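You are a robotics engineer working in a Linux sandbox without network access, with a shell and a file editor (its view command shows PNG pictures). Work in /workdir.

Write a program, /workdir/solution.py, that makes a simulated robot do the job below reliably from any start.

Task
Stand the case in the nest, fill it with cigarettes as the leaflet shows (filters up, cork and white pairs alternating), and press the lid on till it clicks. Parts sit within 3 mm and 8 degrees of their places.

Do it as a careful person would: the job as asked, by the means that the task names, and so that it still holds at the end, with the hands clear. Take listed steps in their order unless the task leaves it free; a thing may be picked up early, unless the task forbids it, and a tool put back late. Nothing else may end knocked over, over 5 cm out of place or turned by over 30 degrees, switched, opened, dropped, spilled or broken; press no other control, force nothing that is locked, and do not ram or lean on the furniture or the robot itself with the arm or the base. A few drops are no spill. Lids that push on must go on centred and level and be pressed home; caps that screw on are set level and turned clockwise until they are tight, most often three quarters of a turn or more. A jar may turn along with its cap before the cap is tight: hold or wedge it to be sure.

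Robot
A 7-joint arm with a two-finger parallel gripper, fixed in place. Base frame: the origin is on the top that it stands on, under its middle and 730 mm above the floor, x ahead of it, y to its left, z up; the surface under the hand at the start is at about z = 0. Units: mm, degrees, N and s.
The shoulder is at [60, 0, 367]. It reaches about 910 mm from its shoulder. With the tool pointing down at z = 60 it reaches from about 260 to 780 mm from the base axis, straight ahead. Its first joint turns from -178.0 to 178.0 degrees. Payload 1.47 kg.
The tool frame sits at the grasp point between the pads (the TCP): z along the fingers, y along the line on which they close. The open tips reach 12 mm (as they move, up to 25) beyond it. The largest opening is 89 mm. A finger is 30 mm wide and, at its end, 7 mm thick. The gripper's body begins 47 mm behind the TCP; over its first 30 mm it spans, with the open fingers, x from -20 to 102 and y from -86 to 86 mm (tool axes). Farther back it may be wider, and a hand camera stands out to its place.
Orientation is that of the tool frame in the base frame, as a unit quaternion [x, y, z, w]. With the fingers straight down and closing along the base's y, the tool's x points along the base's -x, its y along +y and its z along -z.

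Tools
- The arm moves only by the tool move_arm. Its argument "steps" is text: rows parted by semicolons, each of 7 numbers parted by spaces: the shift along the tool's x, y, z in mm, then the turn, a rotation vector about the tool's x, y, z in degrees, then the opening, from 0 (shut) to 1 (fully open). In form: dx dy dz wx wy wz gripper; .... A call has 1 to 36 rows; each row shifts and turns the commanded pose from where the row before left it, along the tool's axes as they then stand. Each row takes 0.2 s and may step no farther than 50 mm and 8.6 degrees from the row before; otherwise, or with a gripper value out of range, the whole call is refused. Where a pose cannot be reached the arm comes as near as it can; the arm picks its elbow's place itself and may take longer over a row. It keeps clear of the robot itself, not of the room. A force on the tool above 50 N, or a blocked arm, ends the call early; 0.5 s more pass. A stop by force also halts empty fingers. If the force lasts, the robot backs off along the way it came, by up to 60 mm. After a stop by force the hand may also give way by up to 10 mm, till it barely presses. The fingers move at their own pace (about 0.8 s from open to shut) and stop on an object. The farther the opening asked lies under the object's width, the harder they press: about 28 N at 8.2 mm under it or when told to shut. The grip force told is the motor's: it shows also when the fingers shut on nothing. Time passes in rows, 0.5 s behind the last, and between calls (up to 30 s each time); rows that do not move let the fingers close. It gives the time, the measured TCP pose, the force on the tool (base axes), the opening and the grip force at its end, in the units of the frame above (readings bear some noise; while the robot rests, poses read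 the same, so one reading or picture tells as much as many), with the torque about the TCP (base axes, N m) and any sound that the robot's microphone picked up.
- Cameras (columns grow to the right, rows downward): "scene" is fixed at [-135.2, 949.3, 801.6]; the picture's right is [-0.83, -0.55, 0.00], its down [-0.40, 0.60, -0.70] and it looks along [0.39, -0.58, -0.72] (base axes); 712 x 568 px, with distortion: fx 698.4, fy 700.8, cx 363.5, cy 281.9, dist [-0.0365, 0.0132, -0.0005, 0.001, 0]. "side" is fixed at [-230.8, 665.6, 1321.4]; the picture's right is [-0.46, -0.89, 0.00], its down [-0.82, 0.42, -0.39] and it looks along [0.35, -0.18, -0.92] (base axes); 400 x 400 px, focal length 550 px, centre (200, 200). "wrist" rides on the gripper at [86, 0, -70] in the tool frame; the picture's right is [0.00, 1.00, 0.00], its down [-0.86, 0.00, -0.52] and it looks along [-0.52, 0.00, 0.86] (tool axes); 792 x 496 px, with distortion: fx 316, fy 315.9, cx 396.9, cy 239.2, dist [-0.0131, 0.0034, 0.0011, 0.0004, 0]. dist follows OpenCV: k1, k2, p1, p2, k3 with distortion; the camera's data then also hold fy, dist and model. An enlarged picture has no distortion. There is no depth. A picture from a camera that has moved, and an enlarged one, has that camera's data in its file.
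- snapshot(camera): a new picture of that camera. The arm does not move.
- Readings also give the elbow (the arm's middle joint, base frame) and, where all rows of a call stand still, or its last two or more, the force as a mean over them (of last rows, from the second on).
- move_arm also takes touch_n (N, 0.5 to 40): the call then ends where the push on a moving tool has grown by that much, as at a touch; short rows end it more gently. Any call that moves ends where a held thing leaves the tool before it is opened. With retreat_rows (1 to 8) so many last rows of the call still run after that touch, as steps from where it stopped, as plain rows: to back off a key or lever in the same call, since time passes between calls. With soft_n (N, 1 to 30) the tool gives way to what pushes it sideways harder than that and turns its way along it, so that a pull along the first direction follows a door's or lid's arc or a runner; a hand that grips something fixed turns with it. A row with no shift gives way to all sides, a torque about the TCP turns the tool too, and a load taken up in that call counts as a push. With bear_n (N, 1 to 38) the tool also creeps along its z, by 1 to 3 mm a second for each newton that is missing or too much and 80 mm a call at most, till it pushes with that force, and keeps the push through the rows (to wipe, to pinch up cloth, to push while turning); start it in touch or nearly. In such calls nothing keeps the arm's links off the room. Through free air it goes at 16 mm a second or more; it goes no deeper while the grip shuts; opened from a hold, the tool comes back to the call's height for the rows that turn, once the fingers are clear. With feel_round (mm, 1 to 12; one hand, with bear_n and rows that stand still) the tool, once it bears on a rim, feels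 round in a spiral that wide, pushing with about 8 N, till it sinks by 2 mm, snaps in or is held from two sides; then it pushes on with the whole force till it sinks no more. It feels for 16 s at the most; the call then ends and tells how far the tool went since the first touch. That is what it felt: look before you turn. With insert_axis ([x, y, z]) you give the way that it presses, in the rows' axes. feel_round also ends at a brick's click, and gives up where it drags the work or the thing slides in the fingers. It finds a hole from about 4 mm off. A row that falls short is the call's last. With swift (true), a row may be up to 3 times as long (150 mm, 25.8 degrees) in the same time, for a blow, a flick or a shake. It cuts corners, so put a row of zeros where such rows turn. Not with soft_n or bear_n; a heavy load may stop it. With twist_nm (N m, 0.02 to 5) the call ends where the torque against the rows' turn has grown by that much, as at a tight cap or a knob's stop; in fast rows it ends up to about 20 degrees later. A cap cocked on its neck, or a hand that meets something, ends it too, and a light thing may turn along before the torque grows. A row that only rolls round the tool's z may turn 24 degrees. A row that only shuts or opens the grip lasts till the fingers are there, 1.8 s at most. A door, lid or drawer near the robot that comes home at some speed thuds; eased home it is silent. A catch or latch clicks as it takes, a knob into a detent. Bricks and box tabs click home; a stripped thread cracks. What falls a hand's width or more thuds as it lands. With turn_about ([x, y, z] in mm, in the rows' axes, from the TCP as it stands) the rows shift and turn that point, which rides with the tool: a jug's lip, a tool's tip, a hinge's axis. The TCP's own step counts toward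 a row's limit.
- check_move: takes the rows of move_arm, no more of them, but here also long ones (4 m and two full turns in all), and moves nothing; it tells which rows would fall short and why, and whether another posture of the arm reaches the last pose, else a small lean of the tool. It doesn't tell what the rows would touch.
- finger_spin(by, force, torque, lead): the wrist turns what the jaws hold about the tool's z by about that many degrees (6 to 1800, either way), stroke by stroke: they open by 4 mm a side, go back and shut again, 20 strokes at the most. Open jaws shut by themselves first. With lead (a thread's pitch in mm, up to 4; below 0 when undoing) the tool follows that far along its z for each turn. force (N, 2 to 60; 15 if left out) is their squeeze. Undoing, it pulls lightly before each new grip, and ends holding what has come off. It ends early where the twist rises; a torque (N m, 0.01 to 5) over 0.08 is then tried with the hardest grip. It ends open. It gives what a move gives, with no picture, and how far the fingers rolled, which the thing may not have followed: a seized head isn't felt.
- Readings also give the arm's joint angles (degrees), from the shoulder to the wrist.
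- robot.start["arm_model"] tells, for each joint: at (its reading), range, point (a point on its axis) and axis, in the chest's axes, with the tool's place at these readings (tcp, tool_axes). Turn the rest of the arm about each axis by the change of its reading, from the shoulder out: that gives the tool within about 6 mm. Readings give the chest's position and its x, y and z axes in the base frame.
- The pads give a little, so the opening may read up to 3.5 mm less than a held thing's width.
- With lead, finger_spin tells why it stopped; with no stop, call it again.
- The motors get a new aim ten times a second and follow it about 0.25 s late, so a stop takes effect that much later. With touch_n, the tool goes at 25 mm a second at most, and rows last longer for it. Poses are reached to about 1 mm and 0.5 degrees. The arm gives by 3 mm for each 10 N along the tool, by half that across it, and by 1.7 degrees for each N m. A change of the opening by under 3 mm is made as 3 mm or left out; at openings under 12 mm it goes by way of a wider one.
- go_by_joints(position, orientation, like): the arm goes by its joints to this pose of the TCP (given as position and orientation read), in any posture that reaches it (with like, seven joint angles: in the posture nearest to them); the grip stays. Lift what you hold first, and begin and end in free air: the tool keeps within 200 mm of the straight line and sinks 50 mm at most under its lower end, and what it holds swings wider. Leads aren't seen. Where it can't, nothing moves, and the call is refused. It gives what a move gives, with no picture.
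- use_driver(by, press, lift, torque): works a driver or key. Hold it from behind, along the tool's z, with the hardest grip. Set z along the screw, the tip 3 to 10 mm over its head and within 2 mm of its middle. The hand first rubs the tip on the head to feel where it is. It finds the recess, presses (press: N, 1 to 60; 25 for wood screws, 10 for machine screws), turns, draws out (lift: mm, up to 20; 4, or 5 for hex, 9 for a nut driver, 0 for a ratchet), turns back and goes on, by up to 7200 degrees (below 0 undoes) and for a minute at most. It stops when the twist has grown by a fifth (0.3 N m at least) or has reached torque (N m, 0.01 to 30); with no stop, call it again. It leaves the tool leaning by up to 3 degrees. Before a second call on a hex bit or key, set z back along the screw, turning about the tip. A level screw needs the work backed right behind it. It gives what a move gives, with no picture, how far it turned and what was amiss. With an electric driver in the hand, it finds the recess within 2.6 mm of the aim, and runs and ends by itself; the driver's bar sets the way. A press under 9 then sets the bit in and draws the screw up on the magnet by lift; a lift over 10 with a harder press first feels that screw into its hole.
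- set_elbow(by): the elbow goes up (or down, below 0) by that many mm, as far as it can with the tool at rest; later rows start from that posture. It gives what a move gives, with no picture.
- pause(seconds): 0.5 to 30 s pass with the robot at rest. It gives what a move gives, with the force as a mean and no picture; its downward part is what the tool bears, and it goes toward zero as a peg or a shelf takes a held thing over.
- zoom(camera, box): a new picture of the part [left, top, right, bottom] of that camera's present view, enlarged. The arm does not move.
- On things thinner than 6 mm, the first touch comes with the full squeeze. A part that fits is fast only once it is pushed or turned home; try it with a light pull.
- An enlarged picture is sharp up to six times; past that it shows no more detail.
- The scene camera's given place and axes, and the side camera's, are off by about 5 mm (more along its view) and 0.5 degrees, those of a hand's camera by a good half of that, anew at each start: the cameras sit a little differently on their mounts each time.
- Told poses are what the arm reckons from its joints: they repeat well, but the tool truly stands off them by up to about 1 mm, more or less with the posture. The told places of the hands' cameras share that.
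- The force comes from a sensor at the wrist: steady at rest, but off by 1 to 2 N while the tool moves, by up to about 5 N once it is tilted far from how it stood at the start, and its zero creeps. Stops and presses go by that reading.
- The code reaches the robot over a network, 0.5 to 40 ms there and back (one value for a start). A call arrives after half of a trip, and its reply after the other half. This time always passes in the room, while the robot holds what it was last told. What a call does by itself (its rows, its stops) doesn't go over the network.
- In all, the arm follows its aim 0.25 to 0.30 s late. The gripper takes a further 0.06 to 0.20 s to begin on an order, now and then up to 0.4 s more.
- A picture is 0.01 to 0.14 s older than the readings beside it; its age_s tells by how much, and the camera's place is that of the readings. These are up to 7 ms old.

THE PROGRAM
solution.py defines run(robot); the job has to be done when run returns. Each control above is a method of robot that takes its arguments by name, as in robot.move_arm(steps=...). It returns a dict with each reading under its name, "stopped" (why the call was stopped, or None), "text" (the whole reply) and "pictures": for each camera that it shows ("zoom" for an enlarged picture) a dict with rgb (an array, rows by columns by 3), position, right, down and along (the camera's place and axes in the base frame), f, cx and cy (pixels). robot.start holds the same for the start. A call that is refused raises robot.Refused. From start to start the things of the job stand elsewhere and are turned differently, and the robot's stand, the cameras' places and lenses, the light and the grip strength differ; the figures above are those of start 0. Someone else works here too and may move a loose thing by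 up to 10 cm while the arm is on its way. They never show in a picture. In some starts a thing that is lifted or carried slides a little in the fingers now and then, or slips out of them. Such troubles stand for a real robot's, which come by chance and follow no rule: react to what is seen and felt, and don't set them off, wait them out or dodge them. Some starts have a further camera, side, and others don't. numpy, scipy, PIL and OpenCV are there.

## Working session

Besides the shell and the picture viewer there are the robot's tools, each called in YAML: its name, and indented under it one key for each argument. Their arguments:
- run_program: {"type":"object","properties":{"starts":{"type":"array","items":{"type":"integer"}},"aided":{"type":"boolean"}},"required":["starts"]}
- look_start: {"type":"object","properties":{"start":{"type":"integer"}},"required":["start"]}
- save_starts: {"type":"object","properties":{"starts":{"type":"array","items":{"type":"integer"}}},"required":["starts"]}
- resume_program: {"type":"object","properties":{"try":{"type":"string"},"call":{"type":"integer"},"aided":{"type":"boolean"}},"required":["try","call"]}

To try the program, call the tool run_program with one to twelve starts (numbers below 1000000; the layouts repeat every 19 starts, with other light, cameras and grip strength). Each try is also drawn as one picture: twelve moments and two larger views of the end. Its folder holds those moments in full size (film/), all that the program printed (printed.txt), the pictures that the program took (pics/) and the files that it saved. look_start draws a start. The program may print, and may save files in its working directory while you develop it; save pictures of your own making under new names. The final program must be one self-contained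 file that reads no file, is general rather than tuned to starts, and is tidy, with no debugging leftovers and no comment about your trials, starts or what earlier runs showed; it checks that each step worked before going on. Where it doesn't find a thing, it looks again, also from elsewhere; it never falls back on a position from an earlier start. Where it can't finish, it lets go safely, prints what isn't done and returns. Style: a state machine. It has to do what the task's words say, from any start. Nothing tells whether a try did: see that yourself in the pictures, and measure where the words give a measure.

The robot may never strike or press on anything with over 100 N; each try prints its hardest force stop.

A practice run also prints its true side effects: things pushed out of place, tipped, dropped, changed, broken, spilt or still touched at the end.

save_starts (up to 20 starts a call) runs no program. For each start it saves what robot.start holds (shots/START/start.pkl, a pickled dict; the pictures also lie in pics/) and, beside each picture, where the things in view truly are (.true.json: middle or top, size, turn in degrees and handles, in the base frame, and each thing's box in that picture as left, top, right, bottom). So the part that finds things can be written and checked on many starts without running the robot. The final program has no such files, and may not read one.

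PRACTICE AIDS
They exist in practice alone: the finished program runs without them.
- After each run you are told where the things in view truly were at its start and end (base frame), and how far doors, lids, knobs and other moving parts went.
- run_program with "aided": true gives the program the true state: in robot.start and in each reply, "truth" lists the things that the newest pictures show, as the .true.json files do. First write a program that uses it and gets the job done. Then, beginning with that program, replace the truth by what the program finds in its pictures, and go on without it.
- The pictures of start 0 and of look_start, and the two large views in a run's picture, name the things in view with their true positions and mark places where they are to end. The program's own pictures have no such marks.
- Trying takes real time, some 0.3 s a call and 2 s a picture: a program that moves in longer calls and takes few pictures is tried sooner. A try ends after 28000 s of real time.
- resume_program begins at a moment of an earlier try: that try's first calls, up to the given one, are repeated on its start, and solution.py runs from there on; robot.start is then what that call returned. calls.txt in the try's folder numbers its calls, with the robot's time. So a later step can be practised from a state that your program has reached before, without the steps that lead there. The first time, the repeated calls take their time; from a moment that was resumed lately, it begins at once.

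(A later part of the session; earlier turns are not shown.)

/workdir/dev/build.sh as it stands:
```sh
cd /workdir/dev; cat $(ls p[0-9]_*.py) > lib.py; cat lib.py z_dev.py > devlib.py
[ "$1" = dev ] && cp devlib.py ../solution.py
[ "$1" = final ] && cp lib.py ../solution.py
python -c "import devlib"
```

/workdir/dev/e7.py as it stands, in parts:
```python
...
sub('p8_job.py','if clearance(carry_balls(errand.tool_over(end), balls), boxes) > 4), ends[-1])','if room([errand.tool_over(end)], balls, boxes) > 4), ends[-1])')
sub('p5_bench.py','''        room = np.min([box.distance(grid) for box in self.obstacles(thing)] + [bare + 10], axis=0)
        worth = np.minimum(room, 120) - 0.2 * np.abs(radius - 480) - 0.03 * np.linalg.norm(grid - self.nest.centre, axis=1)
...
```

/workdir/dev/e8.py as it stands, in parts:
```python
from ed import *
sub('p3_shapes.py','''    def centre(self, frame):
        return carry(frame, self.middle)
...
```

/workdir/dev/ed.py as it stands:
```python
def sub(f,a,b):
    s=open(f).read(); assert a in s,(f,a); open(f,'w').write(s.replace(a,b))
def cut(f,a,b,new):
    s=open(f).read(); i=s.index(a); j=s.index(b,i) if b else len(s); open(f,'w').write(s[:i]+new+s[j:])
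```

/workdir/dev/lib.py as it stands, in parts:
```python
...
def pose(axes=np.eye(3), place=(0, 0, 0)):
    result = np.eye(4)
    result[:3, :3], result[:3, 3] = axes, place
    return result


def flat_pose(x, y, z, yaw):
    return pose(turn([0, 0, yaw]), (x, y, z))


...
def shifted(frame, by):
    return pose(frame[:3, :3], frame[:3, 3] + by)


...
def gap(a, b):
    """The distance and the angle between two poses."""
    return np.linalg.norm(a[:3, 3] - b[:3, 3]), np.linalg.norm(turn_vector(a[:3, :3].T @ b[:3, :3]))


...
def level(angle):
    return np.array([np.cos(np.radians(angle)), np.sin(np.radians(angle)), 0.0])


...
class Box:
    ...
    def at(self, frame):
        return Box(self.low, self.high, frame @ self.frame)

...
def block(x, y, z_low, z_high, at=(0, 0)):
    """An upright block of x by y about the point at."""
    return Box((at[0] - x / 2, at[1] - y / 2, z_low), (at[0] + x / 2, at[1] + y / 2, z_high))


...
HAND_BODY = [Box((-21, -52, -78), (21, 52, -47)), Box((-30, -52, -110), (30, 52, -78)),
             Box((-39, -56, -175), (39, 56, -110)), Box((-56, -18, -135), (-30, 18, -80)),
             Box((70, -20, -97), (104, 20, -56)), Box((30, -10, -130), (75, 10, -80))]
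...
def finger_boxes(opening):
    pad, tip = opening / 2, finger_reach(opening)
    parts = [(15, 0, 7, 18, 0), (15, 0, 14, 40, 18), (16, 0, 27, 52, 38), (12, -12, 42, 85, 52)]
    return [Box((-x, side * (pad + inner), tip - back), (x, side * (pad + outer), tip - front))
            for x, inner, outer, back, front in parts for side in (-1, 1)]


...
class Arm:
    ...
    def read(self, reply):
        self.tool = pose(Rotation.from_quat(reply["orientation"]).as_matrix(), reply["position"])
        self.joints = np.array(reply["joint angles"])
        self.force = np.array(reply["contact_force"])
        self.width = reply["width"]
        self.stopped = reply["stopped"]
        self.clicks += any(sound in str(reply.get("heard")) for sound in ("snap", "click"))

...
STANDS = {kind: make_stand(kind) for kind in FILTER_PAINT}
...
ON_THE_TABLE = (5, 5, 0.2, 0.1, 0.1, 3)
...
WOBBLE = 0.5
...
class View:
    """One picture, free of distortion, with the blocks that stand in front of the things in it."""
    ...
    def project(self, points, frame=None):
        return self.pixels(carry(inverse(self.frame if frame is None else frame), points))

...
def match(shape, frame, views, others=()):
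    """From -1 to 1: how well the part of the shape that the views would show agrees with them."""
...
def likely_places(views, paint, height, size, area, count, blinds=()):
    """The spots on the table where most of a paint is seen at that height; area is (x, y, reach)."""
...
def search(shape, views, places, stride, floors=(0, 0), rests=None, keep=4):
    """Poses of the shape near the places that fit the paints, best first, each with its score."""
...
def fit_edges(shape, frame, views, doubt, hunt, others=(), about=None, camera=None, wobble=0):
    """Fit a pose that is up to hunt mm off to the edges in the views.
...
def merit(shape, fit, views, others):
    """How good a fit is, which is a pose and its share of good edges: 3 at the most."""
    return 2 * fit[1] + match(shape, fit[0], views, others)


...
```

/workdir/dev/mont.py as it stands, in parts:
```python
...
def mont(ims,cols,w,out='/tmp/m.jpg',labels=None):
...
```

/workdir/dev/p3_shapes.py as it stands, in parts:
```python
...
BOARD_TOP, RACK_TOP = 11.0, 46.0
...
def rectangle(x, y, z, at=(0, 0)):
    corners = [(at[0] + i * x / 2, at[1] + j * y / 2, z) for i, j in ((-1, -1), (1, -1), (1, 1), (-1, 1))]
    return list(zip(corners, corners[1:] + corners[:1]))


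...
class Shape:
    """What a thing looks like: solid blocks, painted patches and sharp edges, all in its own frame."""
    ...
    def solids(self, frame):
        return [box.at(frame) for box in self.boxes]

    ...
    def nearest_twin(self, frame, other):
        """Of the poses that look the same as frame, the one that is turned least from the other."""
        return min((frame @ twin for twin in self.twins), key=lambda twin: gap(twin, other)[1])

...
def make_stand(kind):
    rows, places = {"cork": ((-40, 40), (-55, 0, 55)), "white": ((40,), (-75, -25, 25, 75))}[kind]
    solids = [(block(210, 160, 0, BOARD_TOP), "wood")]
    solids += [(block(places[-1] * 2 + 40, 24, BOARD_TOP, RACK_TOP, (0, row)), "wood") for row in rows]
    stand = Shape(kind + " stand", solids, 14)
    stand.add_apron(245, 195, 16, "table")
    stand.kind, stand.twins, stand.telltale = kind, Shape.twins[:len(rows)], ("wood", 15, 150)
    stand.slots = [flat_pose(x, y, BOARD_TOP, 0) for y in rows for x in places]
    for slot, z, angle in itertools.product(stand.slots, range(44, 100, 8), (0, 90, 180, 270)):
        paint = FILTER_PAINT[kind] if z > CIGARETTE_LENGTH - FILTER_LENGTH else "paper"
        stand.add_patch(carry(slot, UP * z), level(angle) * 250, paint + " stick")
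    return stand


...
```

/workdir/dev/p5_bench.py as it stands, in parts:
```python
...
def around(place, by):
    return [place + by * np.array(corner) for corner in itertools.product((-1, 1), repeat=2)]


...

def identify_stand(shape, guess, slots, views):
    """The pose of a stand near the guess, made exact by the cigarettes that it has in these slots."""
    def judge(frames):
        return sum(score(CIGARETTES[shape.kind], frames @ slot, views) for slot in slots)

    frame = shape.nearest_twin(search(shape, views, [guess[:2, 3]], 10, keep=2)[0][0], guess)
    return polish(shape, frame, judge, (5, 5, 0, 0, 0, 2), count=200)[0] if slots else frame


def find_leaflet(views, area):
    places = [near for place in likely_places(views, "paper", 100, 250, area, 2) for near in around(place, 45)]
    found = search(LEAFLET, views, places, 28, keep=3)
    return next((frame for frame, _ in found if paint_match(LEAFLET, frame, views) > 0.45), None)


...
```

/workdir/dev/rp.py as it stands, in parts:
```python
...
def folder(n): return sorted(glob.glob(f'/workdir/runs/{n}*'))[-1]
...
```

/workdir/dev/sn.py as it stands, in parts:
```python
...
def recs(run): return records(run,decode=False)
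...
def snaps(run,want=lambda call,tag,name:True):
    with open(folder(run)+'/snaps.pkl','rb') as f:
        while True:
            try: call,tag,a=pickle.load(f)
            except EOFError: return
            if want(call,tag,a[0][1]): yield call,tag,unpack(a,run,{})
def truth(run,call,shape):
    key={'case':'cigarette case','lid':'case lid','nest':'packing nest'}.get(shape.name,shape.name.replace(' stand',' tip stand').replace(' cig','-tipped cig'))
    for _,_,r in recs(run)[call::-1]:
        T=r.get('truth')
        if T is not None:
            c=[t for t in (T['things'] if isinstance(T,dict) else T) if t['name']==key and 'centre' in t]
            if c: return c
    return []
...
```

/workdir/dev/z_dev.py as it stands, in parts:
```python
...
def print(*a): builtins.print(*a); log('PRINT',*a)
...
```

```bash
cd /workdir; grep -h SHIFT runs/026_start*/log.txt | cut -c1-80 | tr '\n' '|' | fold -w 200; echo; awk '/SHIFT cork/{p=1} p' runs/026_start100/log.txt | grep -v "scene case\|target case\|held(\|grip True\|lowered\|incell" | cut -c1-190 | head -70
```

```text
[49] PRINT SHIFT case [-55.5 -54.1   0. ]|[154] PRINT SHIFT cork stand [ 3.3 66.2  0. ]|[352] PRINT SHIFT cork stand [-59.6  78.6   0. ]|[49] PRINT SHIFT nest [-22.9  27.    0. ]|[102] PRINT SHIFT cor
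k stand [-6.8 22.9  0. ]|[231] PRINT SHIFT nest [-49.4 -55.5   0. ]|[53] PRINT SHIFT nest [-24.2  18.6   0. ]|[195] PRINT SHIFT cork stand [-13.2  22.    0. ]|[375] PRINT SHIFT lid [  8.2 -28.4   0. ]
|[47] PRINT SHIFT nest [-21.6 -16.4   0. ]|[100] PRINT SHIFT cork stand [-21.5  24.8   0. ]|[232] PRINT SHIFT white cigarette [-38.  -80.7   0. ]|[53] PRINT SHIFT nest [ 96.6 -10.6   0. ]|[173] PRINT 
SHIFT cork stand [-94.1   6.7   0. ]|[226] PRINT SHIFT nest [-16.2 -32.6   0. ]|[49] PRINT SHIFT case [-40.4  85.5   0. ]|[165] PRINT SHIFT cork stand [ 26.2 -80.3   0. ]|[294] PRINT SHIFT nest [ 2.7 
19.8  0. ]|[49] PRINT SHIFT case [-26.8  93.7   0. ]|[108] PRINT SHIFT cork stand [ 56.1 -23.4   0. ]|[275] PRINT SHIFT nest [55.7 11.3  0. ]|[49] PRINT SHIFT nest [-86.6  38.9   0. ]|[188] PRINT SHIF
T cork stand [-27.6 -18.6   0. ]|[306] PRINT SHIFT lid [ 20.8 -31.8   0. ]|
[154] PRINT SHIFT cork stand [ 3.3 66.2  0. ]
[154] choose cork cigarette 24 w8/24 skew 0 lean 20/20 head 28/17 to [505.8 170.8  59.9] 0.1s
[156] racked cork cigarette [685.5 386.7  60.3] tilt 0.4 moved [-0.3 -3.  -0.7] 0.4deg q0.52 m0.18 err [ 13.5 -26.3  -0.7] tilt 0
[156] PRINT fetch: the cork cigarette is not where it was seen
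[161] idstick cork cigarette [679.9 403.6  59.3] tilt 16.3 moved [-5.9 13.9 -1.7] 17.4deg q0.46 m0.11 err [ 7.9 -9.4 -1.7] tilt 0
[161] idstick cork cigarette [679.9 403.6  59.3] tilt 16.3 moved [-5.9 13.9 -1.7] 17.4deg q0.46 m0.11 err [ 7.9 -9.4 -1.7] tilt 0
[161] idstick cork cigarette [646.4 352.2  65.9] tilt 0.4 moved [ 1.  -0.3  4.9] 4.5deg q0.43 m-0.09 err [-37.6  35.2   4.9] tilt 0
[161] idstick cork cigarette [712.4 365.7  54.4] tilt 60.0 moved [-1.5 -5.3  4.2] 8.4deg q0.31 m0.33 err [-12.6  12.7  -6.6] tilt 0
[165] idstand cork stand [653.7 377.2  23. ] tilt 0.0 moved [ -5.1 -42.   -0. ] 89.1deg q0.00 m0.46 err [-4.3 30.2 -0. ] tilt 0
[169] idstick cork cigarette [674.5 412.7  59.7] tilt 2.7 moved [-9.1  8.9 -1.3] 7.9deg q0.66 m0.58 err [ 2.5 -0.3 -1.3] tilt 0
[169] idstick cork cigarette [723.4 356.4  65.6] tilt 6.9 moved [ 3.3 -6.3  4.6] 7.2deg q0.50 m0.60 err [-1.6  3.4  4.6] tilt 0
[169] idstick cork cigarette [674.5 412.7  59.7] tilt 2.7 moved [-9.1  8.9 -1.3] 7.9deg q0.66 m0.58 err [ 2.5 -0.3 -1.3] tilt 0
[169] idstick cork cigarette [664.7 419.1  79. ] tilt 15.0 moved [-17.9  -0.1   2. ] 23.7deg q0.25 m0.35 err [-7.3  6.1 18. ] tilt 0
[173] untwist [ 35.   29.4   1.6  84.2  -2.1  51.4 -80.4]
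[176] suggest cork cigarette [687. 317.  58.] [566. 156.  18.] [566. 171.  40.] [539. 215.  31.] 4.9s err [ 2.6 -0.1 -2.7] tilt 0
[180] idstick cork cigarette [684.1 318.6  62.6] tilt 0.2 moved [-2.6  1.7  4.3] 10.1deg q0.66 m0.43 err [0.1 1.6 1.6] tilt 0
[180] idstick cork cigarette [659.5 312.1  62.5] tilt 0.7 moved [-1.   2.6  1.5] 2.8deg q0.31 m0.03 err [-24.5  -4.9   1.5] tilt 0
[180] idstick cork cigarette [724.8 357.2  61.9] tilt 3.0 moved [ 4.6 -5.5  0.9] 3.8deg q0.76 m0.41 err [-0.2  4.2  0.9] tilt 0
[180] idstick cork cigarette [684.1 318.6  62.7] tilt 0.2 moved [ 1.4  2.5 -0.1] 8.3deg q0.71 m0.43 err [0.1 1.6 1.7] tilt 0
[180] choose cork cigarette 24 w8/24 skew 0 lean 0/0 head 57/17 to [505.8 170.8  59.9] 0.1s
[182] racked cork cigarette [581.1 386.8  59.7] tilt 2.4 moved [-6.2 -4.8 -1.3] 2.4deg q0.28 m0.29 err [-90.9 -26.2  -1.3] tilt 0
[182] PRINT fetch: the cork cigarette is not where it was seen
[187] idstick cork cigarette [584.7 392.   55.8] tilt 6.1 moved [-2.5  0.4 -5.2] 7.8deg q0.28 m0.02 err [-87.3 -21.   -5.2] tilt 0
[187] idstick cork cigarette [584.7 392.   55.8] tilt 6.1 moved [-2.5  0.4 -5.2] 7.8deg q0.28 m0.02 err [-87.3 -21.   -5.2] tilt 0
[187] idstick cork cigarette [623.5 350.7  60.9] tilt 0.3 moved [-0.3  0.2 -0.1] 5.5deg q0.31 m-0.09 err [-60.5  33.7  -0.1] tilt 0
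[187] idstick cork cigarette [606.8 390.   58.1] tilt 17.2 moved [-0.9 -1.3 -0.4] 6.1deg q0.23 m0.24 err [-65.2 -23.   -2.9] tilt 0
[191] idstand cork stand [647.6 343.8  23. ] tilt 0.0 moved [ -6.2 -33.4   0. ] 88.8deg q0.00 m0.74 err [-10.4  -3.2   0. ] tilt 0
[195] idstick cork cigarette [630.9 276.2  59. ] tilt 2.4 moved [-0.8 -1.4 -2. ] 2.6deg q0.23 m0.22 err [-53.1 -40.8  -2. ] tilt 0
[195] idstick cork cigarette [630.9 276.2  59. ] tilt 2.4 moved [-0.8 -1.4 -2. ] 2.6deg q0.23 m0.22 err [-53.1 -40.8  -2. ] tilt 0
[195] idstick cork cigarette [685.7 318.4  61.6] tilt 3.0 moved [12.1  5.   0.6] 4.2deg q0.80 m0.75 err [1.7 1.4 0.6] tilt 0
[195] idstick cork cigarette [644.9 275.2  52.5] tilt 21.4 moved [ 0.1 -1.1 -1.6] 7.7deg q0.24 m0.31 err [-39.1 -41.8  -8.5] tilt 0
[195] choose cork cigarette 24 w8/24 skew 0 lean 11/10 head 59/17 to [505.8 170.8  59.9] 0.1s
[197] confirm cork cigarette [684.4 316.9  59.3] tilt 1.2 moved [-1.3 -1.5 -2.3] 2.7deg q0.84 m0.69 err [ 0.4 -0.1 -1.7] tilt 0
[217] choose cork cigarette 24 w8/24 skew 0 lean 0/0 head 41/17 to [478.8 164.   59.9] 0.0s
[219] racked cork cigarette [580.6 342.4  61.1] tilt 0.7 moved [0.9 4.  0.1] 0.7deg q0.22 m-0.05 err [-91.4 -70.6   0.1] tilt 0
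[219] PRINT fetch: the cork cigarette is not where it was seen
[224] idstick cork cigarette [585.4 334.8  56.7] tilt 2.2 moved [ 5.6 -3.6 -4.3] 6.3deg q0.14 m0.21 err [-86.6 -78.2  -4.3] tilt 0
[224] idstick cork cigarette [626.3 371.9  55.8] tilt 2.9 moved [ 4.8 -2.3 -5.2] 4.1deg q0.22 m0.14 err [-45.7 -41.1  -5.2] tilt 0
[224] idstick cork cigarette [585.4 334.8  56.7] tilt 2.2 moved [ 5.6 -3.6 -4.3] 6.3deg q0.14 m0.21 err [-86.6 -78.2  -4.3] tilt 0
[224] idstick cork cigarette [596.6 336.3  46. ] tilt 60.3 moved [ 0.3  1.4 -1.4] 1.2deg q0.23 m0.18 err [-75.4 -76.7 -15. ] tilt 0
[228] idstand cork stand [664.4 347.9  23. ] tilt 0.0 moved [16.9  4.1  0. ] 1.3deg q0.00 m0.86 err [6.4 0.9 0. ] tilt 0
[232] idstick cork cigarette [597.  337.1  58.6] tilt 12.9 moved [ 0.3 -3.9 -2.4] 13.0deg q0.29 m0.20 err [-75.  -75.9  -2.4] tilt 0
[232] idstick cork cigarette [631.6 378.7  58.2] tilt 16.0 moved [-6.1  1.  -2.8] 16.1deg q0.23 m0.06 err [-40.4 -34.3  -2.8] tilt 0
[232] idstick cork cigarette [597.  337.1  58.6] tilt 12.9 moved [ 0.3 -3.9 -2.4] 13.0deg q0.29 m0.20 err [-75.  -75.9  -2.4] tilt 0
[232] idstick cork cigarette [589.9 335.7  29.2] tilt 17.1 moved [ -9.5  -5.2 -19.8] 23.8deg q0.37 m0.36 err [-82.1 -77.3 -31.8] tilt 0
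[237] suggest cork cigarette [495. 204.  71.] [532. 206.  15.] 4.9s err [-10.6  34.3   2.6] tilt 0
[241] idstick cork cigarette [495.1 203.1  71.7] tilt 41.2 moved [-0.3 -1.2  1.1] 4.6deg q0.31 m-0.11 err [-10.9  33.1   3.7] tilt 0
[241] idstick cork cigarette [526.4 151.6  75.4] tilt 7.5 moved [10.7 -4.1  6.5] 8.2deg q0.62 m0.92 err [-0.6  0.6  7.4] tilt 0
[241] idstick cork cigarette [530.1 165.5  66.6] tilt 0.4 moved [11.7 -2.4 -2.3] 6.9deg q0.79 m0.00 err [ 0.1  1.5 -1.4] tilt 0
[241] idstick cork cigarette [518.5 163.4  57.7] tilt 69.6 moved [ 2.8 -0.7  0.6] 1.7deg q0.57 m0.44 err [-11.5  -0.6 -10.3] tilt 0
[245] idstick cork cigarette [533.5 205.3   8.1] tilt 89.7 moved [ 1.2 -0.5 -7. ] 9.0deg q0.77 m0.00 err [  3.5  41.3 -59.9] tilt 0
[245] idstick cork cigarette [509.4 169.8  70.9] tilt 1.8 moved [-9.   1.8  2. ] 2.6deg q0.67 m0.71 err [ 3.4 -0.2  2.9] tilt 0
[245] idstick cork cigarette [499.1 173.1  74. ] tilt 13.2 moved [ 5.2 -0.4  5.1] 14.3deg q0.67 m0.71 err [-6.9  3.1  6. ] tilt 0
[245] idstick cork cigarette [533.6 205.3   8.4] tilt 89.7 moved [-0.9  0.1 -2.1] 2.1deg q0.82 m0.00 err [  3.6  41.3 -59.6] tilt 0
[255] untwist [  6.6 -30.1   0.1 146.1  -0.1  63.8  -6.9]
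[260] suggest cork cigarette [189. 735.  33.] [211. 715.  47.] [266. 626.  99.] [422. 800.  92.] 16.4s err [-483.  322.  -28.] tilt 0
[264] idstick cork cigarette [187.7 734.6  31.2] tilt 64.2 moved [-1.3 -0.4 -1.8] 7.2deg q0.09 m-0.01 err [-484.3  321.6  -29.8] tilt 0
[264] idstick cork cigarette [179.6 741.2  50.3] tilt 161.9 moved [-0.6  2.   0.5] 3.4deg q0.10 m0.08 err [-492.4  328.2  -10.7] tilt 0
[268] idstick cork cigarette [209.9 714.1  45.4] tilt 120.2 moved [-0.9 -0.8 -1.9] 7.0deg q0.10 m-0.04 err [-462.1  301.1  -15.6] tilt 0
[268] idstick cork cigarette [200.6 734.   98.9] tilt 83.4 moved [-0.3  0.4  3.7] 6.4deg q0.19 m0.06 err [-471.4  321.    37.9] tilt 0
[272] idstick cork cigarette [266.6 624.5  99.7] tilt 63.4 moved [ 1.  -1.1  0.9] 2.7deg q0.14 m-0.01 err [-405.4  211.5   38.7] tilt 0
[272] idstick cork cigarette [263.4 587.3  82.4] tilt 102.2 moved [ 2.9 -3.1 -5. ] 4.9deg q0.21 m0.16 err [-408.6  174.3   21.4] tilt 0
[272] PRINT fill: the cork cigarette is not to be found
[277] idstick cork cigarette [598.9 334.3  57.6] tilt 11.4 moved [ 2.1 -6.7 -3.4] 12.5deg q0.22 m0.21 err [-73.1 -78.7  -3.4] tilt 0
[277] idstick cork cigarette [637.2 375.7  60.1] tilt 1.1 moved [-0.5 -2.  -0.9] 1.4deg q0.36 m0.10 err [-34.8 -37.3  -0.9] tilt 0
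[277] idstick cork cigarette [598.9 334.3  57.6] tilt 11.4 moved [ 2.1 -6.7 -3.4] 12.5deg q0.22 m0.21 err [-73.1 -78.7  -3.4] tilt 0
[277] idstick cork cigarette [594.9 341.1  32.9] tilt 109.5 moved [-0.4  0.8  0.4] 1.1deg q0.25 m0.52 err [-77.1 -71.9 -28.1] tilt 0
[281] idstand cork stand [661.9 347.2  23. ] tilt 0.0 moved [-2.5 -0.7 -0. ] 0.4deg q0.00 m0.89 err [ 3.9  0.2 -0. ] tilt 0
[286] suggest cork cigarette [499. 210.  79.] [501. 232. 106.] [439. 180.   8.] 4.8s err [-6.7 40.3 10.8] tilt 0
[290] idstick cork cigarette [497.7 209.4  74.9] tilt 43.3 moved [-1.5 -0.9 -3.9] 3.6deg q0.24 m-0.11 err [-8.3 39.4  6.9] tilt 0
```

```bash
cd /workdir; for s in 97 102; do awk '/SHIFT cork/{p=1} p' runs/026_start$s/log.txt | grep -v "scene case\|target case\|held(\|grip True\|lowered\|incell" | cut -c1-170 | head -26; echo; done
```

```text
[165] PRINT SHIFT cork stand [ 26.2 -80.3   0. ]
[165] choose cork cigarette 24 w8/24 skew 0 lean 10/10 head 21/26 to [443.4 145.9  59. ] 0.0s
[167] racked cork cigarette [717.6 273.7  61.2] tilt 1.0 moved [ 7.9 -4.2  0.2] 1.0deg q0.12 m0.21 err [-14.4 -27.3   0.2] tilt 0
[167] PRINT fetch: the cork cigarette is not where it was seen
[172] idstick cork cigarette [723.9 288.6  62.9] tilt 18.1 moved [14.2 10.7  1.9] 18.7deg q0.18 m0.41 err [ -8.1 -12.4   1.9] tilt 0
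[172] idstick cork cigarette [664.3 247.1  57.4] tilt 0.8 moved [-1.1  1.9 -3.6] 5.2deg q0.25 m0.06 err [-67.7 -53.9  -3.6] tilt 0
[172] idstick cork cigarette [723.9 288.6  62.9] tilt 18.1 moved [14.2 10.7  1.9] 18.7deg q0.18 m0.41 err [ -8.1 -12.4   1.9] tilt 0
[172] idstick cork cigarette [710.  273.7  63.4] tilt 50.6 moved [ 0.6 -0.4 -3.6] 9.1deg q0.17 m0.31 err [-22.  -27.3   2.4] tilt 0
[176] idstand cork stand [665.1 261.2  23. ] tilt 0.0 moved [-24.   48.2   0. ] 81.3deg q0.00 m0.50 err [  1.1 -28.8   0. ] tilt 0
[180] idstick cork cigarette [727.8 252.1  61.8] tilt 7.5 moved [-4.5  1.4  0.8] 7.7deg q0.10 m0.15 err [ -4.2 -48.9   0.8] tilt 0
[180] idstick cork cigarette [692.2 290.2  63. ] tilt 1.2 moved [-1.2  0.7  2. ] 7.3deg q0.22 m-0.03 err [-39.8 -10.8   2. ] tilt 0
[180] idstick cork cigarette [727.8 252.1  61.8] tilt 7.5 moved [-4.5  1.4  0.8] 7.7deg q0.10 m0.15 err [ -4.2 -48.9   0.8] tilt 0
[180] idstick cork cigarette [707.  267.2  75.4] tilt 16.6 moved [-0.7 -0.3  3.1] 2.2deg q0.30 m0.17 err [-25.  -33.8  14.4] tilt 0
[185] suggest cork cigarette [549. 116.  93.] [519.  90.  42.] [502. 117.  16.] [819. 435.  49.] 4.9s err [83.5 18.3 24.6] tilt 0
[189] idstick cork cigarette [541.3 106.9  99. ] tilt 150.9 moved [-8.2 -9.5  6.4] 14.6deg q0.25 m-0.12 err [75.3  8.9 31. ] tilt 0
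[189] idstick cork cigarette [522.1 148.4 100.6] tilt 158.3 moved [-1.  -0.2 -2.1] 5.3deg q0.40 m0.17 err [61.1 25.4 32.6] tilt 0
[193] idstick cork cigarette [510.1  89.9  40. ] tilt 141.4 moved [-8.6 -0.4 -1.6] 14.7deg q0.05 m0.27 err [ 44.1  -8.1 -28. ] tilt 0
[193] idstick cork cigarette [464.9 100.   68.7] tilt 1.0 moved [  1.9 -11.2   0.6] 6.8deg q0.87 m0.00 err [-1.1  2.   0.7] tilt 0
[193] idstick cork cigarette [513.4  81.7  50.3] tilt 20.9 moved [1.2 0.1 1.7] 2.2deg q0.25 m0.17 err [ 47.4 -16.3 -17.7] tilt 0
[197] idstick cork cigarette [504.7 113.3  10. ] tilt 93.7 moved [ 2.5 -3.5 -6.4] 6.7deg q0.22 m0.33 err [ 38.7  15.3 -58. ] tilt 0
[197] idstick cork cigarette [440.1 137.5  67.7] tilt 12.5 moved [-3.3 -8.3 -0.4] 13.7deg q0.62 m0.00 err [-8.9 16.5 -0.3] tilt 0
[197] idstick cork cigarette [443.7 138.9  69.6] tilt 11.5 moved [-2.1  5.4  1.6] 11.9deg q0.62 m0.06 err [-5.3 17.9  1.6] tilt 0
[197] idstick cork cigarette [516.3  93.7  34.4] tilt 42.6 moved [-1.9  1.4 -6.4] 5.1deg q0.29 m0.39 err [ 50.3  -4.3 -33.6] tilt 0
[210] suggest cork cigarette [ 226. -234.   15.] [258. 577. 107.] [156. 628.  52.] [ 60. 595.  29.] 15.0s err [-227.1 -329.9  -52.8] tilt 0
[214] untwist [-52.7 -16.6  -0.7 168.7  -0.1  27.9  27. ]
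[216] idstick cork cigarette [ 224.4 -235.4   17. ] tilt 77.2 moved [-1.4 -1.4  1.8] 1.1deg q0.32 m0.26 err [-228.6 -331.4  -51. ] tilt 0

[195] PRINT SHIFT cork stand [-13.2  22.    0. ]
[195] choose cork cigarette 24 w8/24 skew 0 lean 10/10 head 70/66 to [253.8 374.8  60.4] 0.1s
[197] racked cork cigarette [306.2 640.   61.8] tilt 0.5 moved [8.8 0.5 0.8] 0.5deg q0.22 m-0.12 err [-4.8 25.   0.8] tilt 0
[197] PRINT fetch: the cork cigarette is not where it was seen
[202] idstick cork cigarette [294.8 639.8  61.1] tilt 1.5 moved [-2.6  0.2  0.1] 7.3deg q0.28 m-0.04 err [-16.2  24.8   0.1] tilt 0
[202] idstick cork cigarette [291.8 584.6  60.9] tilt 1.7 moved [-0.7 -0.2 -0.1] 4.3deg q0.39 m-0.02 err [-19.2 -30.4  -0.1] tilt 0
[202] idstick cork cigarette [294.8 639.8  61.1] tilt 1.5 moved [-2.6  0.2  0.1] 7.3deg q0.28 m-0.04 err [-16.2  24.8   0.1] tilt 0
[202] idstick cork cigarette [311.8 613.2  68.1] tilt 9.1 moved [ 4.5  2.2 -6.8] 7.3deg q0.35 m0.43 err [ 0.8 -1.8  7.1] tilt 0
[206] untwist [ 76.3  31.8  -1.6  74.5   0.9  73.8 -79.4]
[208] idstand cork stand [268.3 568.6  23. ] tilt 0.0 moved [ 15.6 -19.7   0. ] 1.4deg q0.00 m0.88 err [1.3 5.6 0. ] tilt 0
[212] idstick cork cigarette [310.4 616.   61.8] tilt 0.1 moved [-1.4 -4.8  0.8] 0.4deg q0.87 m0.55 err [-0.6  1.   0.8] tilt 0
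[212] idstick cork cigarette [310.4 616.   61.8] tilt 0.1 moved [-1.4 -4.8  0.8] 0.4deg q0.87 m0.55 err [-0.6  1.   0.8] tilt 0
[212] idstick cork cigarette [309.  561.4  48.5] tilt 23.3 moved [  0.8  -4.6 -12.5] 23.9deg q0.14 m0.14 err [ -2.  -53.6 -12.5] tilt 0
[212] idstick cork cigarette [310.4 616.   61.5] tilt 0.1 moved [ 1.9 -5.3  9.8] 6.3deg q0.82 m0.56 err [-0.6  1.   0.5] tilt 0
[217] suggest cork cigarette [280. 399.  16.] [253. 431.  54.] 5.1s err [  5.8  42.3 -52.2] tilt 0
[221] idstick cork cigarette [278.6 399.1   4. ] tilt 90.0 moved [ -1.2  -0.2 -11.8] 7.1deg q0.86 m0.67 err [  4.6  42.1 -64. ] tilt 0
[221] idstick cork cigarette [290.1 346.3  71.2] tilt 6.8 moved [ 7.  -4.7  1.7] 7.8deg q0.55 m0.67 err [-2.9  4.3  3.2] tilt 0
[221] idstick cork cigarette [274.1 340.3  70.5] tilt 1.1 moved [-1.1 -0.9  1. ] 2.8deg q0.35 m0.10 err [ 9.1 -8.7  2.5] tilt 0
[221] idstick cork cigarette [310.4 373.2   5.2] tilt 85.9 moved [ 2.5 -0.6 -2.4] 4.7deg q0.86 m0.00 err [ 17.4  31.2 -62.8] tilt 0
[225] idstick cork cigarette [252.5 431.5  53.3] tilt 171.7 moved [-0.2  0.5 -0.7] 3.6deg q0.25 m0.10 err [  6.5  68.5 -14.7] tilt 0
[225] idstick cork cigarette [251.5 369.6  77.8] tilt 3.9 moved [-2.3 -5.2  8.4] 4.9deg q0.57 m0.30 err [5.5 6.6 9.8] tilt 0
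[225] idstick cork cigarette [264.6 365.7  69.3] tilt 1.2 moved [ 1.  -1.2 -0.2] 4.9deg q0.76 m0.07 err [-9.4  8.7  1.3] tilt 0
[225] idstick cork cigarette [257.9 453.6  63.1] tilt 165.5 moved [-0.1 -1.  -1.3] 1.4deg q0.33 m0.25 err [11.9 90.6 -4.9] tilt 0
[238] suggest cork cigarette [395. -42.  53.] [ 397. -101.   25.] [370. -73.  20.] [ 335. -101.   15.] 16.4s err [ 109.7 -373.1  -14.5] tilt 0
[242] idstick cork cigarette [394.8 -40.4  54.5] tilt 58.9 moved [0.1 1.7 1.1] 1.2deg q0.29 m-0.01 err [ 109.8 -371.4  -13.5] tilt 0
[242] idstick cork cigarette [404.3 -65.2  43.8] tilt 11.9 moved [-2.6 -1.6 -7.4] 5.0deg q0.40 m0.62 err [ 119.3 -396.2  -24.2] tilt 0
```

```bash
cd /workdir/dev; cat rp.py | head -60; grep -h idstand ../runs/02[3-6]_start*/log.txt | grep -o "m[-0-9.]* *\(err.*\)\?$" | sort | awk '{printf "%s | ",$0}' | sed 's/ tilt 0//g; s/  */ /g' | cut -c1-2200; sed -n '/PRINT shove/{x;p;x;p};h' ../runs/026_start100/log.txt | head -4; grep -B14 -m1 "PRINT shove" ../runs/026_start100/log.txt | cut -c1-170
```

```text
"""replay a recorded try offline: python rp.py RUN [upto]"""
import sys,glob,pickle,cv2,numpy as np
def folder(n): return sorted(glob.glob(f'/workdir/runs/{n}*'))[-1]
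def records(n,upto=10**6,decode=True):
    R=[]
    with open(folder(n)+'/rec.pkl','rb') as f:
        while len(R)<=upto:
            try: r=pickle.load(f)
            except EOFError: break
            R+=r if isinstance(r,list) else [r]
    for _,_,r in R:
        if decode:
            for p in r['pictures'].values(): p['rgb']=cv2.imdecode(p['rgb'],1)
    return R
class End(BaseException): pass
class Fake:
    Refused=RuntimeError
    def __init__(s,R,upto): s.R=R; s.k=0; s.start=R[0][2]; s.upto=upto
    def __getattr__(s,n):
        def f(**k):
            if s.k+1>=min(len(s.R),s.upto+1): raise End
            s.k+=1
            if s.R[s.k][0]!=n: print('DIVERGED at',s.k,n,s.R[s.k][0]); raise End
            if 'refused' in s.R[s.k][2]: raise s.Refused(s.R[s.k][2]['refused'])
            return s.R[s.k][2]
        return f
def replay(n,upto=10**6):
    import devlib
    devlib.CTX['replay']=1; devlib.REC.clear(); devlib.LOG.clear()
    try: devlib.run(Fake(records(n,upto),upto))
    except End: pass
    return devlib.CTX['job']
if __name__=='__main__':
    from mont import mont
    R=records(sys.argv[1]); idx=eval(sys.argv[2]); idx=[i for i in idx if i<len(R) and R[i][2]['pictures']]
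    mont([list(R[i][2]['pictures'].values())[0]['rgb'] for i in idx],int(sys.argv[3]),int(sys.argv[4]),labels=idx)
m0.46 err [-4.3 30.2 -0. ] | m0.50 err [ 1.1 -28.8 0. ] | m0.62 err [-0. 2. 0.] | m0.64 | m0.64 err [-12.7 15.1 -0. ] | m0.65 err [1.9 1.3 0. ] | m0.66 err [-1.5 1.3 0. ] | m0.67 | m0.67 | m0.68 | m0.68 | m0.68 err [-0.3 -1.7 0. ] | m0.69 | m0.69 err [ 0.6 -0.8 -0. ] | m0.69 err [-0.3 -0.7 0. ] | m0.69 err [-0.6 -1.7 -0. ] | m0.70 | m0.70 err [-0.8 1.2 0. ] | m0.71 | m0.71 err [ 0.3 -0.6 0. ] | m0.72 | m0.72 | m0.72 err [-0.8 0.8 0. ] | m0.72 err [0.2 1. 0. ] | m0.74 err [-10.4 -3.2 0. ] | m0.77 err [-1.1 2.2 0. ] | m0.80 | m0.81 | m0.81 err [ 8. -0.2 0. ] | m0.83 | m0.83 | m0.83 err [-0.1 0.4 0. ] | m0.84 | m0.84 | m0.84 | m0.85 | m0.85 | m0.85 | m0.85 err [-0.6 -0.3 0. ] | m0.85 err [-0.7 1.5 0. ] | m0.86 | m0.86 | m0.86 err [-0.5 1. 0. ] | m0.86 err [-2.3 -1.5 0. ] | m0.86 err [-2.5 5.9 0. ] | m0.86 err [0.5 1.9 0. ] | m0.86 err [1.7 0.7 0. ] | m0.86 err [2.4 1.6 0. ] | m0.86 err [6.4 0.9 0. ] | m0.87 | m0.87 | m0.87 err [-0.6 3.4 0. ] | m0.87 err [-0.9 0.2 0. ] | m0.88 | m0.88 | m0.88 err [-0.8 2.2 0. ] | m0.88 err [-1.2 0.9 -0. ] | m0.88 err [-1.2 3.4 -0. ] | m0.88 err [-2. 2.9 0. ] | m0.88 err [1.3 5.6 0. ] | m0.89 err [ 3.9 0.2 -0. ] | m0.89 err [-0.7 1.5 0. ] | m0.89 err [-1.2 0.4 0. ] | m0.89 err [-1.6 1.5 0. ] | m0.89 err [-2. 0.6 0. ] | m0.89 err [-2.1 3.4 0. ] | m0.89 err [-2.1 -0. 0. ] | m0.89 err [0.8 1.2 0. ] | m0.90 | m0.90 | m0.90 | m0.90 | m0.90 | m0.90 | m0.90 err [-0. 0.2 0. ] | m0.90 err [-0.4 2.7 0. ] | m0.90 err [-1.4 0.7 0. ] | m0.91 err [ 0.7 4.9 -0. ] | m0.92 err [-0.7 -0.9 -0. ] | 
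[347] choose cork cigarette 216 NONE 0.8s
[347] PRINT shove: the cork cigarette cannot be taken
[449] choose cork cigarette 216 NONE 0.9s
[449] PRINT shove: the cork cigarette cannot be taken
[332] idstick cork cigarette [635.  374.8  55.5] tilt 1.8 moved [-0.4 -2.4 -5.5] 1.9deg q0.30 m0.04 err [-37.  -38.2  -5.5] tilt 0
[332] idstick cork cigarette [607.  341.   67.3] tilt 151.1 moved [ 1.5 -1.  -1.3] 4.7deg q0.21 m0.17 err [-65.  -72.    6.3] tilt 0
[334] untwist [ 31.   36.4   1.2  85.3  -0.8  58.6 -29.2]
[338] idstand cork stand [666.  346.8  23. ] tilt 0.0 moved [ 4.1 -0.4  0. ] 1.0deg q0.00 m0.81 err [ 8.  -0.2  0. ] tilt 0
[343] suggest cork cigarette [573. 162.  41.] [507. 233. 111.] [444. 175.  20.] [486. 206.  71.] 5.1s err [ 43.4  -2.4 -26.9] tilt 0
[347] idstick cork cigarette [574.4 161.8  39.3] tilt 39.4 moved [ 1.   0.1 -1.8] 1.7deg q0.34 m0.17 err [ 44.4  -2.2 -28.7] tilt 0
[347] idstick cork cigarette [523.6 159.8  71.8] tilt 10.4 moved [7.9 4.2 2.9] 10.8deg q0.76 m0.67 err [-6.4 -4.2  3.8] tilt 0
[347] idstick cork cigarette [527.2 166.3  56.4] tilt 13.2 moved [  8.8  -1.6 -12.5] 13.7deg q0.74 m0.00 err [ -2.8   2.3 -11.6] tilt 0
[347] idstick cork cigarette [546.  147.8  28.1] tilt 132.1 moved [-19.5   4.9  -5. ] 7.6deg q0.38 m0.64 err [ 19.   -3.2 -39.9] tilt 0
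[347] choose cork cigarette 24 NONE 0.9s
[347] choose cork cigarette 60 NONE 0.9s
[347] choose cork cigarette 216 NONE 0.8s
[347] choose cork cigarette 60 NONE 0.9s
[347] choose cork cigarette 216 NONE 0.8s
[347] PRINT shove: the cork cigarette cannot be taken
```

```bash
cd /workdir/dev; cat > t_st.py <<'E'
"""stand views with truth: cases() yields (run,call,shape,views,true frame)"""
from sn import *
import re,glob
def cases(runs):
  for run in runs:
    log=open(folder(run)+'/log.txt').read(); R=recs(run); cam=None
    for call,tag,a in snaps(run,lambda c,t,n:t=='calib'): cam=a[2][0].camera
    for m in re.finditer(r'\[(\d+)\] idstand (\w+) stand',log):
        call,sh=int(m[1]),STANDS[m[2]]
        T=truth(run,call,sh)
        if not T: continue
        idx=[i for i in range(call,call-8,-1) if R[i][0]=='snapshot'][:2]; views=[]
        for i in idx:
            p=dict(R[i][2]['pictures']['wrist']); p['rgb']=cv2.imdecode(p['rgb'],1); r=R[i][2] if 'width' in R[i][2] else next(x[2] for x in R[i::-1] if 'width' in x[2])
            tool=pose(Rotation.from_quat(r['orientation']).as_matrix(),r['position'])
            views.append(View(p,cam,[b.at(tool) for b in finger_boxes(r['width'])+HAND_BODY[:1]]))
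        yield run,call,sh,views,T[0]
if __name__=='__main__':
    from mont import mont
    ims=[]
    for run,call,sh,views,T in cases(['026_start100']):
        if call not in (37,41,165,228): continue
        print(call,T)
        v=views[0]; c=v.project(np.array(T['centre'],float)); x,y=int(np.clip(c[0]-150,0,492)),int(np.clip(c[1]-100,0,296))
        ims.append(cv2.resize(v.rgb[y:y+200,x:x+300],None,fx=2,fy=2))
    mont(ims,2,600)
E
python t_st.py
```

```text
165 {'name': 'cork tip stand', 'centre': [658.0, 347.0, 23.0], 'size': [210.0, 160.0, 46.0], 'yaw': -138.0, 'tilt': 0, 'foot_top_z': [0.0, 46.0]}
228 {'name': 'cork tip stand', 'centre': [658.0, 347.0, 23.0], 'size': [210.0, 160.0, 46.0], 'yaw': -138.0, 'tilt': 0, 'foot_top_z': [0.0, 46.0]}
```

View /tmp/m.jpg

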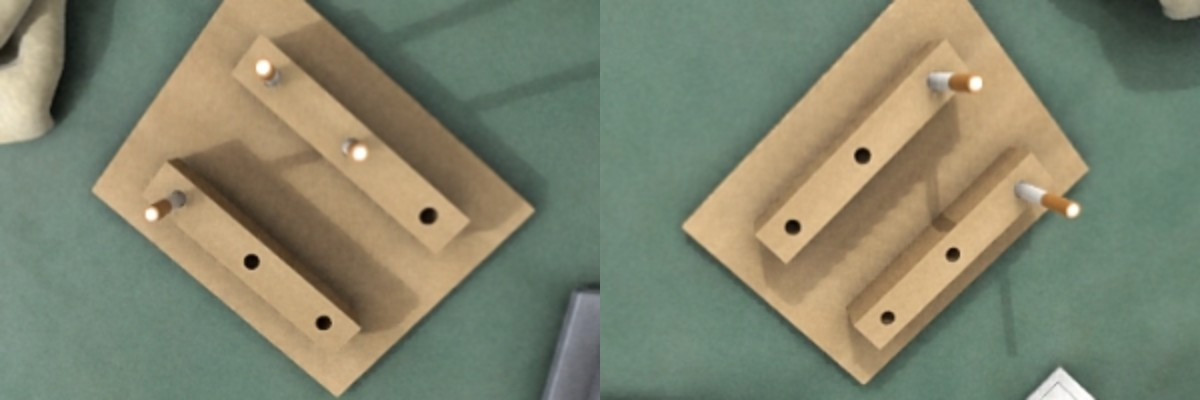

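```bash
cd /workdir/dev; python - <<'E'
from ed import *
sub('p3_shapes.py','''    solids = [(block(210, 160, 0, BOARD_TOP), "wood")]
    solids += [(block(places[-1] * 2 + 40, 24, BOARD_TOP, RACK_TOP, (0, row)), "wood") for row in rows]
    stand = Shape(kind + " stand", solids, 14)
''','''    solids, edges = [(block(210, 160, 0, BOARD_TOP), "wood")], rectangle(210, 160, BOARD_TOP)
    for row in rows:
        solids.append((block(places[-1] * 2 + 40, 24, BOARD_TOP, RACK_TOP, (0, row)), "wood"))
        edges += rectangle(places[-1] * 2 + 40, 24, RACK_TOP, (0, row))
    stand = Shape(kind + " stand", solids, 14, edges)
''')
cut('p5_bench.py','def identify_stand','def find_leaflet','''def identify_stand(shape, guess, views, others):
    """The pose of a stand in the neighbourhood of the guess that fits the views best, with its share of good edges."""
    places = [guess[:2, 3], *likely_places(views, "wood", 15, 150, (*guess[:2, 3], 150), 2)]
    fits = search(shape, views, [near for place in places for near in around(place, 20)], 14, keep=5)
    for hunt in (12, 4):
        fits = [fit_edges(shape, frame, views, ON_THE_TABLE, hunt, others, wobble=2 * WOBBLE) for frame, _ in fits]
    return max(fits, key=lambda fit: merit(shape, fit, views, others))


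''')
E
sh build.sh; cat > t_st2.py <<'E'
from t_st import *
import time,sys
rnd=np.random.default_rng(0)
for run,call,sh,views,T in cases(sys.argv[1:]):
    tf=flat_pose(*T['centre'][:2],0,T['yaw']); out=[]
    for d in (5,50,100):
        g=shifted(tf@flat_pose(0,0,0,rnd.uniform(-20,20)),level(rnd.uniform(0,360))*d); t0=time.time()
        f,q=identify_stand(sh,g,views,[]); f=sh.nearest_twin(f,tf)
        out.append(f'{gap(f,tf)[0]:5.1f} {gap(f,tf)[1]:5.1f} q{q:.2f} m{match(sh,f,views):.2f}')
    print(run[-3:],call,sh.kind[0],' | '.join(out),f'{time.time()-t0:.1f}s')
E
python t_st2.py 026_start100 026_start97 026_start98 026_start95 026_start102 | head -50
```

```text
100 35 c   2.7   0.4 q0.52 m0.87 |   2.7   0.4 q0.53 m0.87 |   2.7   0.4 q0.52 m0.87 2.0s
100 39 w   2.3   0.2 q0.74 m0.71 |   2.3   0.2 q0.74 m0.71 |   2.3   0.2 q0.73 m0.71 1.6s
100 165 c   2.0   0.1 q0.77 m0.90 |   2.0   0.1 q0.77 m0.90 |   2.0   0.1 q0.77 m0.90 1.9s
100 191 c   1.5   0.2 q0.82 m0.90 |   1.5   0.2 q0.82 m0.90 |   1.5   0.2 q0.82 m0.90 1.7s
100 228 c   1.8   0.2 q0.76 m0.91 |   1.8   0.2 q0.76 m0.91 |   1.8   0.2 q0.76 m0.91 1.9s
100 281 c   2.0   0.2 q0.77 m0.91 |   2.0   0.2 q0.77 m0.91 |   2.0   0.2 q0.77 m0.91 1.9s
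100 338 c   1.6   0.2 q0.75 m0.91 |   1.6   0.2 q0.74 m0.91 |   1.6   0.2 q0.74 m0.91 2.0s
100 363 c   3.0   0.2 q0.74 m0.89 |   3.0   0.2 q0.75 m0.89 |   3.0   0.2 q0.75 m0.89 1.9s
100 426 c   2.1   0.2 q0.78 m0.90 |   2.1   0.2 q0.78 m0.90 |   2.1   0.2 q0.78 m0.90 1.8s
t97 35 c   3.4   0.5 q0.71 m0.89 |   3.4   0.5 q0.71 m0.89 |   3.4   0.5 q0.71 m0.89 1.9s
t97 39 w   2.4   0.6 q0.69 m0.69 |   2.4   0.6 q0.68 m0.69 |   2.4   0.6 q0.68 m0.69 1.6s
t97 176 c   2.2   0.7 q0.72 m0.87 |   2.2   0.6 q0.73 m0.87 |   2.2   0.7 q0.72 m0.87 1.9s
t97 233 c   2.2   0.7 q0.76 m0.87 |   2.2   0.7 q0.76 m0.87 |   2.2   0.7 q0.76 m0.87 1.9s
t98 35 c   1.3   0.4 q0.73 m0.86 |   1.3   0.4 q0.74 m0.86 |   1.3   0.4 q0.74 m0.86 1.9s
t98 41 w   1.6   0.0 q0.64 m0.66 |   1.6   0.0 q0.64 m0.66 |   1.6   0.0 q0.64 m0.66 1.7s
t98 119 c   2.4   0.3 q0.68 m0.85 |   2.4   0.3 q0.68 m0.85 |   2.4   0.3 q0.67 m0.85 2.0s
t95 33 c   0.5   0.2 q0.80 m0.89 |   0.5   0.2 q0.80 m0.89 |   0.5   0.2 q0.80 m0.89 2.3s
t95 37 w   0.7   0.2 q0.68 m0.69 |   0.7   0.2 q0.68 m0.69 |   0.7   0.2 q0.68 m0.69 1.8s
t95 111 c   0.9   0.2 q0.81 m0.89 |   0.8   0.2 q0.81 m0.89 |   0.9   0.2 q0.81 m0.89 2.0s
102 39 c   1.8   0.3 q0.76 m0.88 |   1.8   0.3 q0.75 m0.88 |   1.8   0.3 q0.76 m0.88 1.8s
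102 43 w   1.6   0.3 q0.67 m0.70 |   1.6   0.3 q0.67 m0.70 |   1.6   0.3 q0.67 m0.70 1.7s
102 208 c   2.1   0.3 q0.72 m0.88 |   2.1   0.3 q0.72 m0.88 |   2.1   0.3 q0.72 m0.88 2.0s
```

```bash
cd /workdir/dev; cat > t_st3.py <<'E'
from t_st import *
import sys
for run,call,sh,views,T in cases(sys.argv[1:]):
    if call>60: continue
    tf=flat_pose(*T['centre'][:2],0,T['yaw'])
    f,q=identify_stand(sh,shifted(tf,(40,30,0)),views,[]); f=sh.nearest_twin(f,tf)
    o=STANDS['white' if sh.kind=='cork' else 'cork']; g,p=identify_stand(o,tf,views,[])
    print(run[-2:],sh.kind[0],f[:2,3]-tf[:2,3],f'{gap(f,tf)[1]:.1f} q{q:.2f} m{match(sh,f,views):.2f} wrong q{p:.2f} m{match(o,g,views):.2f}',end=' | ' if sh.kind=='cork' else '\n')
E
python t_st3.py 023_start6{2,3,4,5,6,7,8,9} 026_start9{6,9} 026_start101
```

```text
62 c [-0.  -1.4] 0.1 q0.80 m0.89 wrong q0.81 m0.90 | 62 w [ 0.4 -1.6] 0.1 q0.78 m0.70 wrong q0.60 m0.63
63 c [-1.  -0.2] 0.3 q0.80 m0.89 wrong q0.80 m0.90 | 63 w [-0.7 -0.3] 0.4 q0.66 m0.84 wrong q0.52 m0.74
64 c [ 0.9 -0.1] 0.4 q0.66 m0.87 wrong q0.68 m0.85 | 64 w [ 0.5 -0.5] 0.2 q0.62 m0.69 wrong q0.49 m0.60
65 c [0.4 0.2] 0.3 q0.80 m0.86 wrong q0.80 m0.84 | 65 w [0.7 1.1] 0.2 q0.79 m0.84 wrong q0.60 m0.74
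67 c [-1.5  1.9] 0.2 q0.73 m0.86 wrong q0.73 m0.84 | 67 w [-0.4  2.1] 0.5 q0.63 m0.77 wrong q0.50 m0.68
68 c [-1.6 -0. ] 0.3 q0.72 m0.89 wrong q0.72 m0.89 | 68 w [-1.2  0.9] 0.3 q0.65 m0.68 wrong q0.52 m0.58
69 c [-0.  -0.2] 0.3 q0.70 m0.89 wrong q0.74 m0.89 | 69 w [0. 0.] 0.7 q0.67 m0.84 wrong q0.52 m0.75
96 c [0.6 0.4] 0.5 q0.79 m0.85 wrong q0.77 m0.83 | 96 w [0.5 0.4] 0.2 q0.62 m0.68 wrong q0.48 m0.59
99 c [-0.8 -0. ] 0.2 q0.78 m0.88 wrong q0.80 m0.89 | 99 w [-0.5  0.2] 0.2 q0.69 m0.72 wrong q0.53 m0.63
01 c [-0.3  1.3] 0.1 q0.80 m0.89 wrong q0.79 m0.89 | 01 w [0.5 1.2] 0.6 q0.73 m0.85 wrong q0.56 m0.76
```

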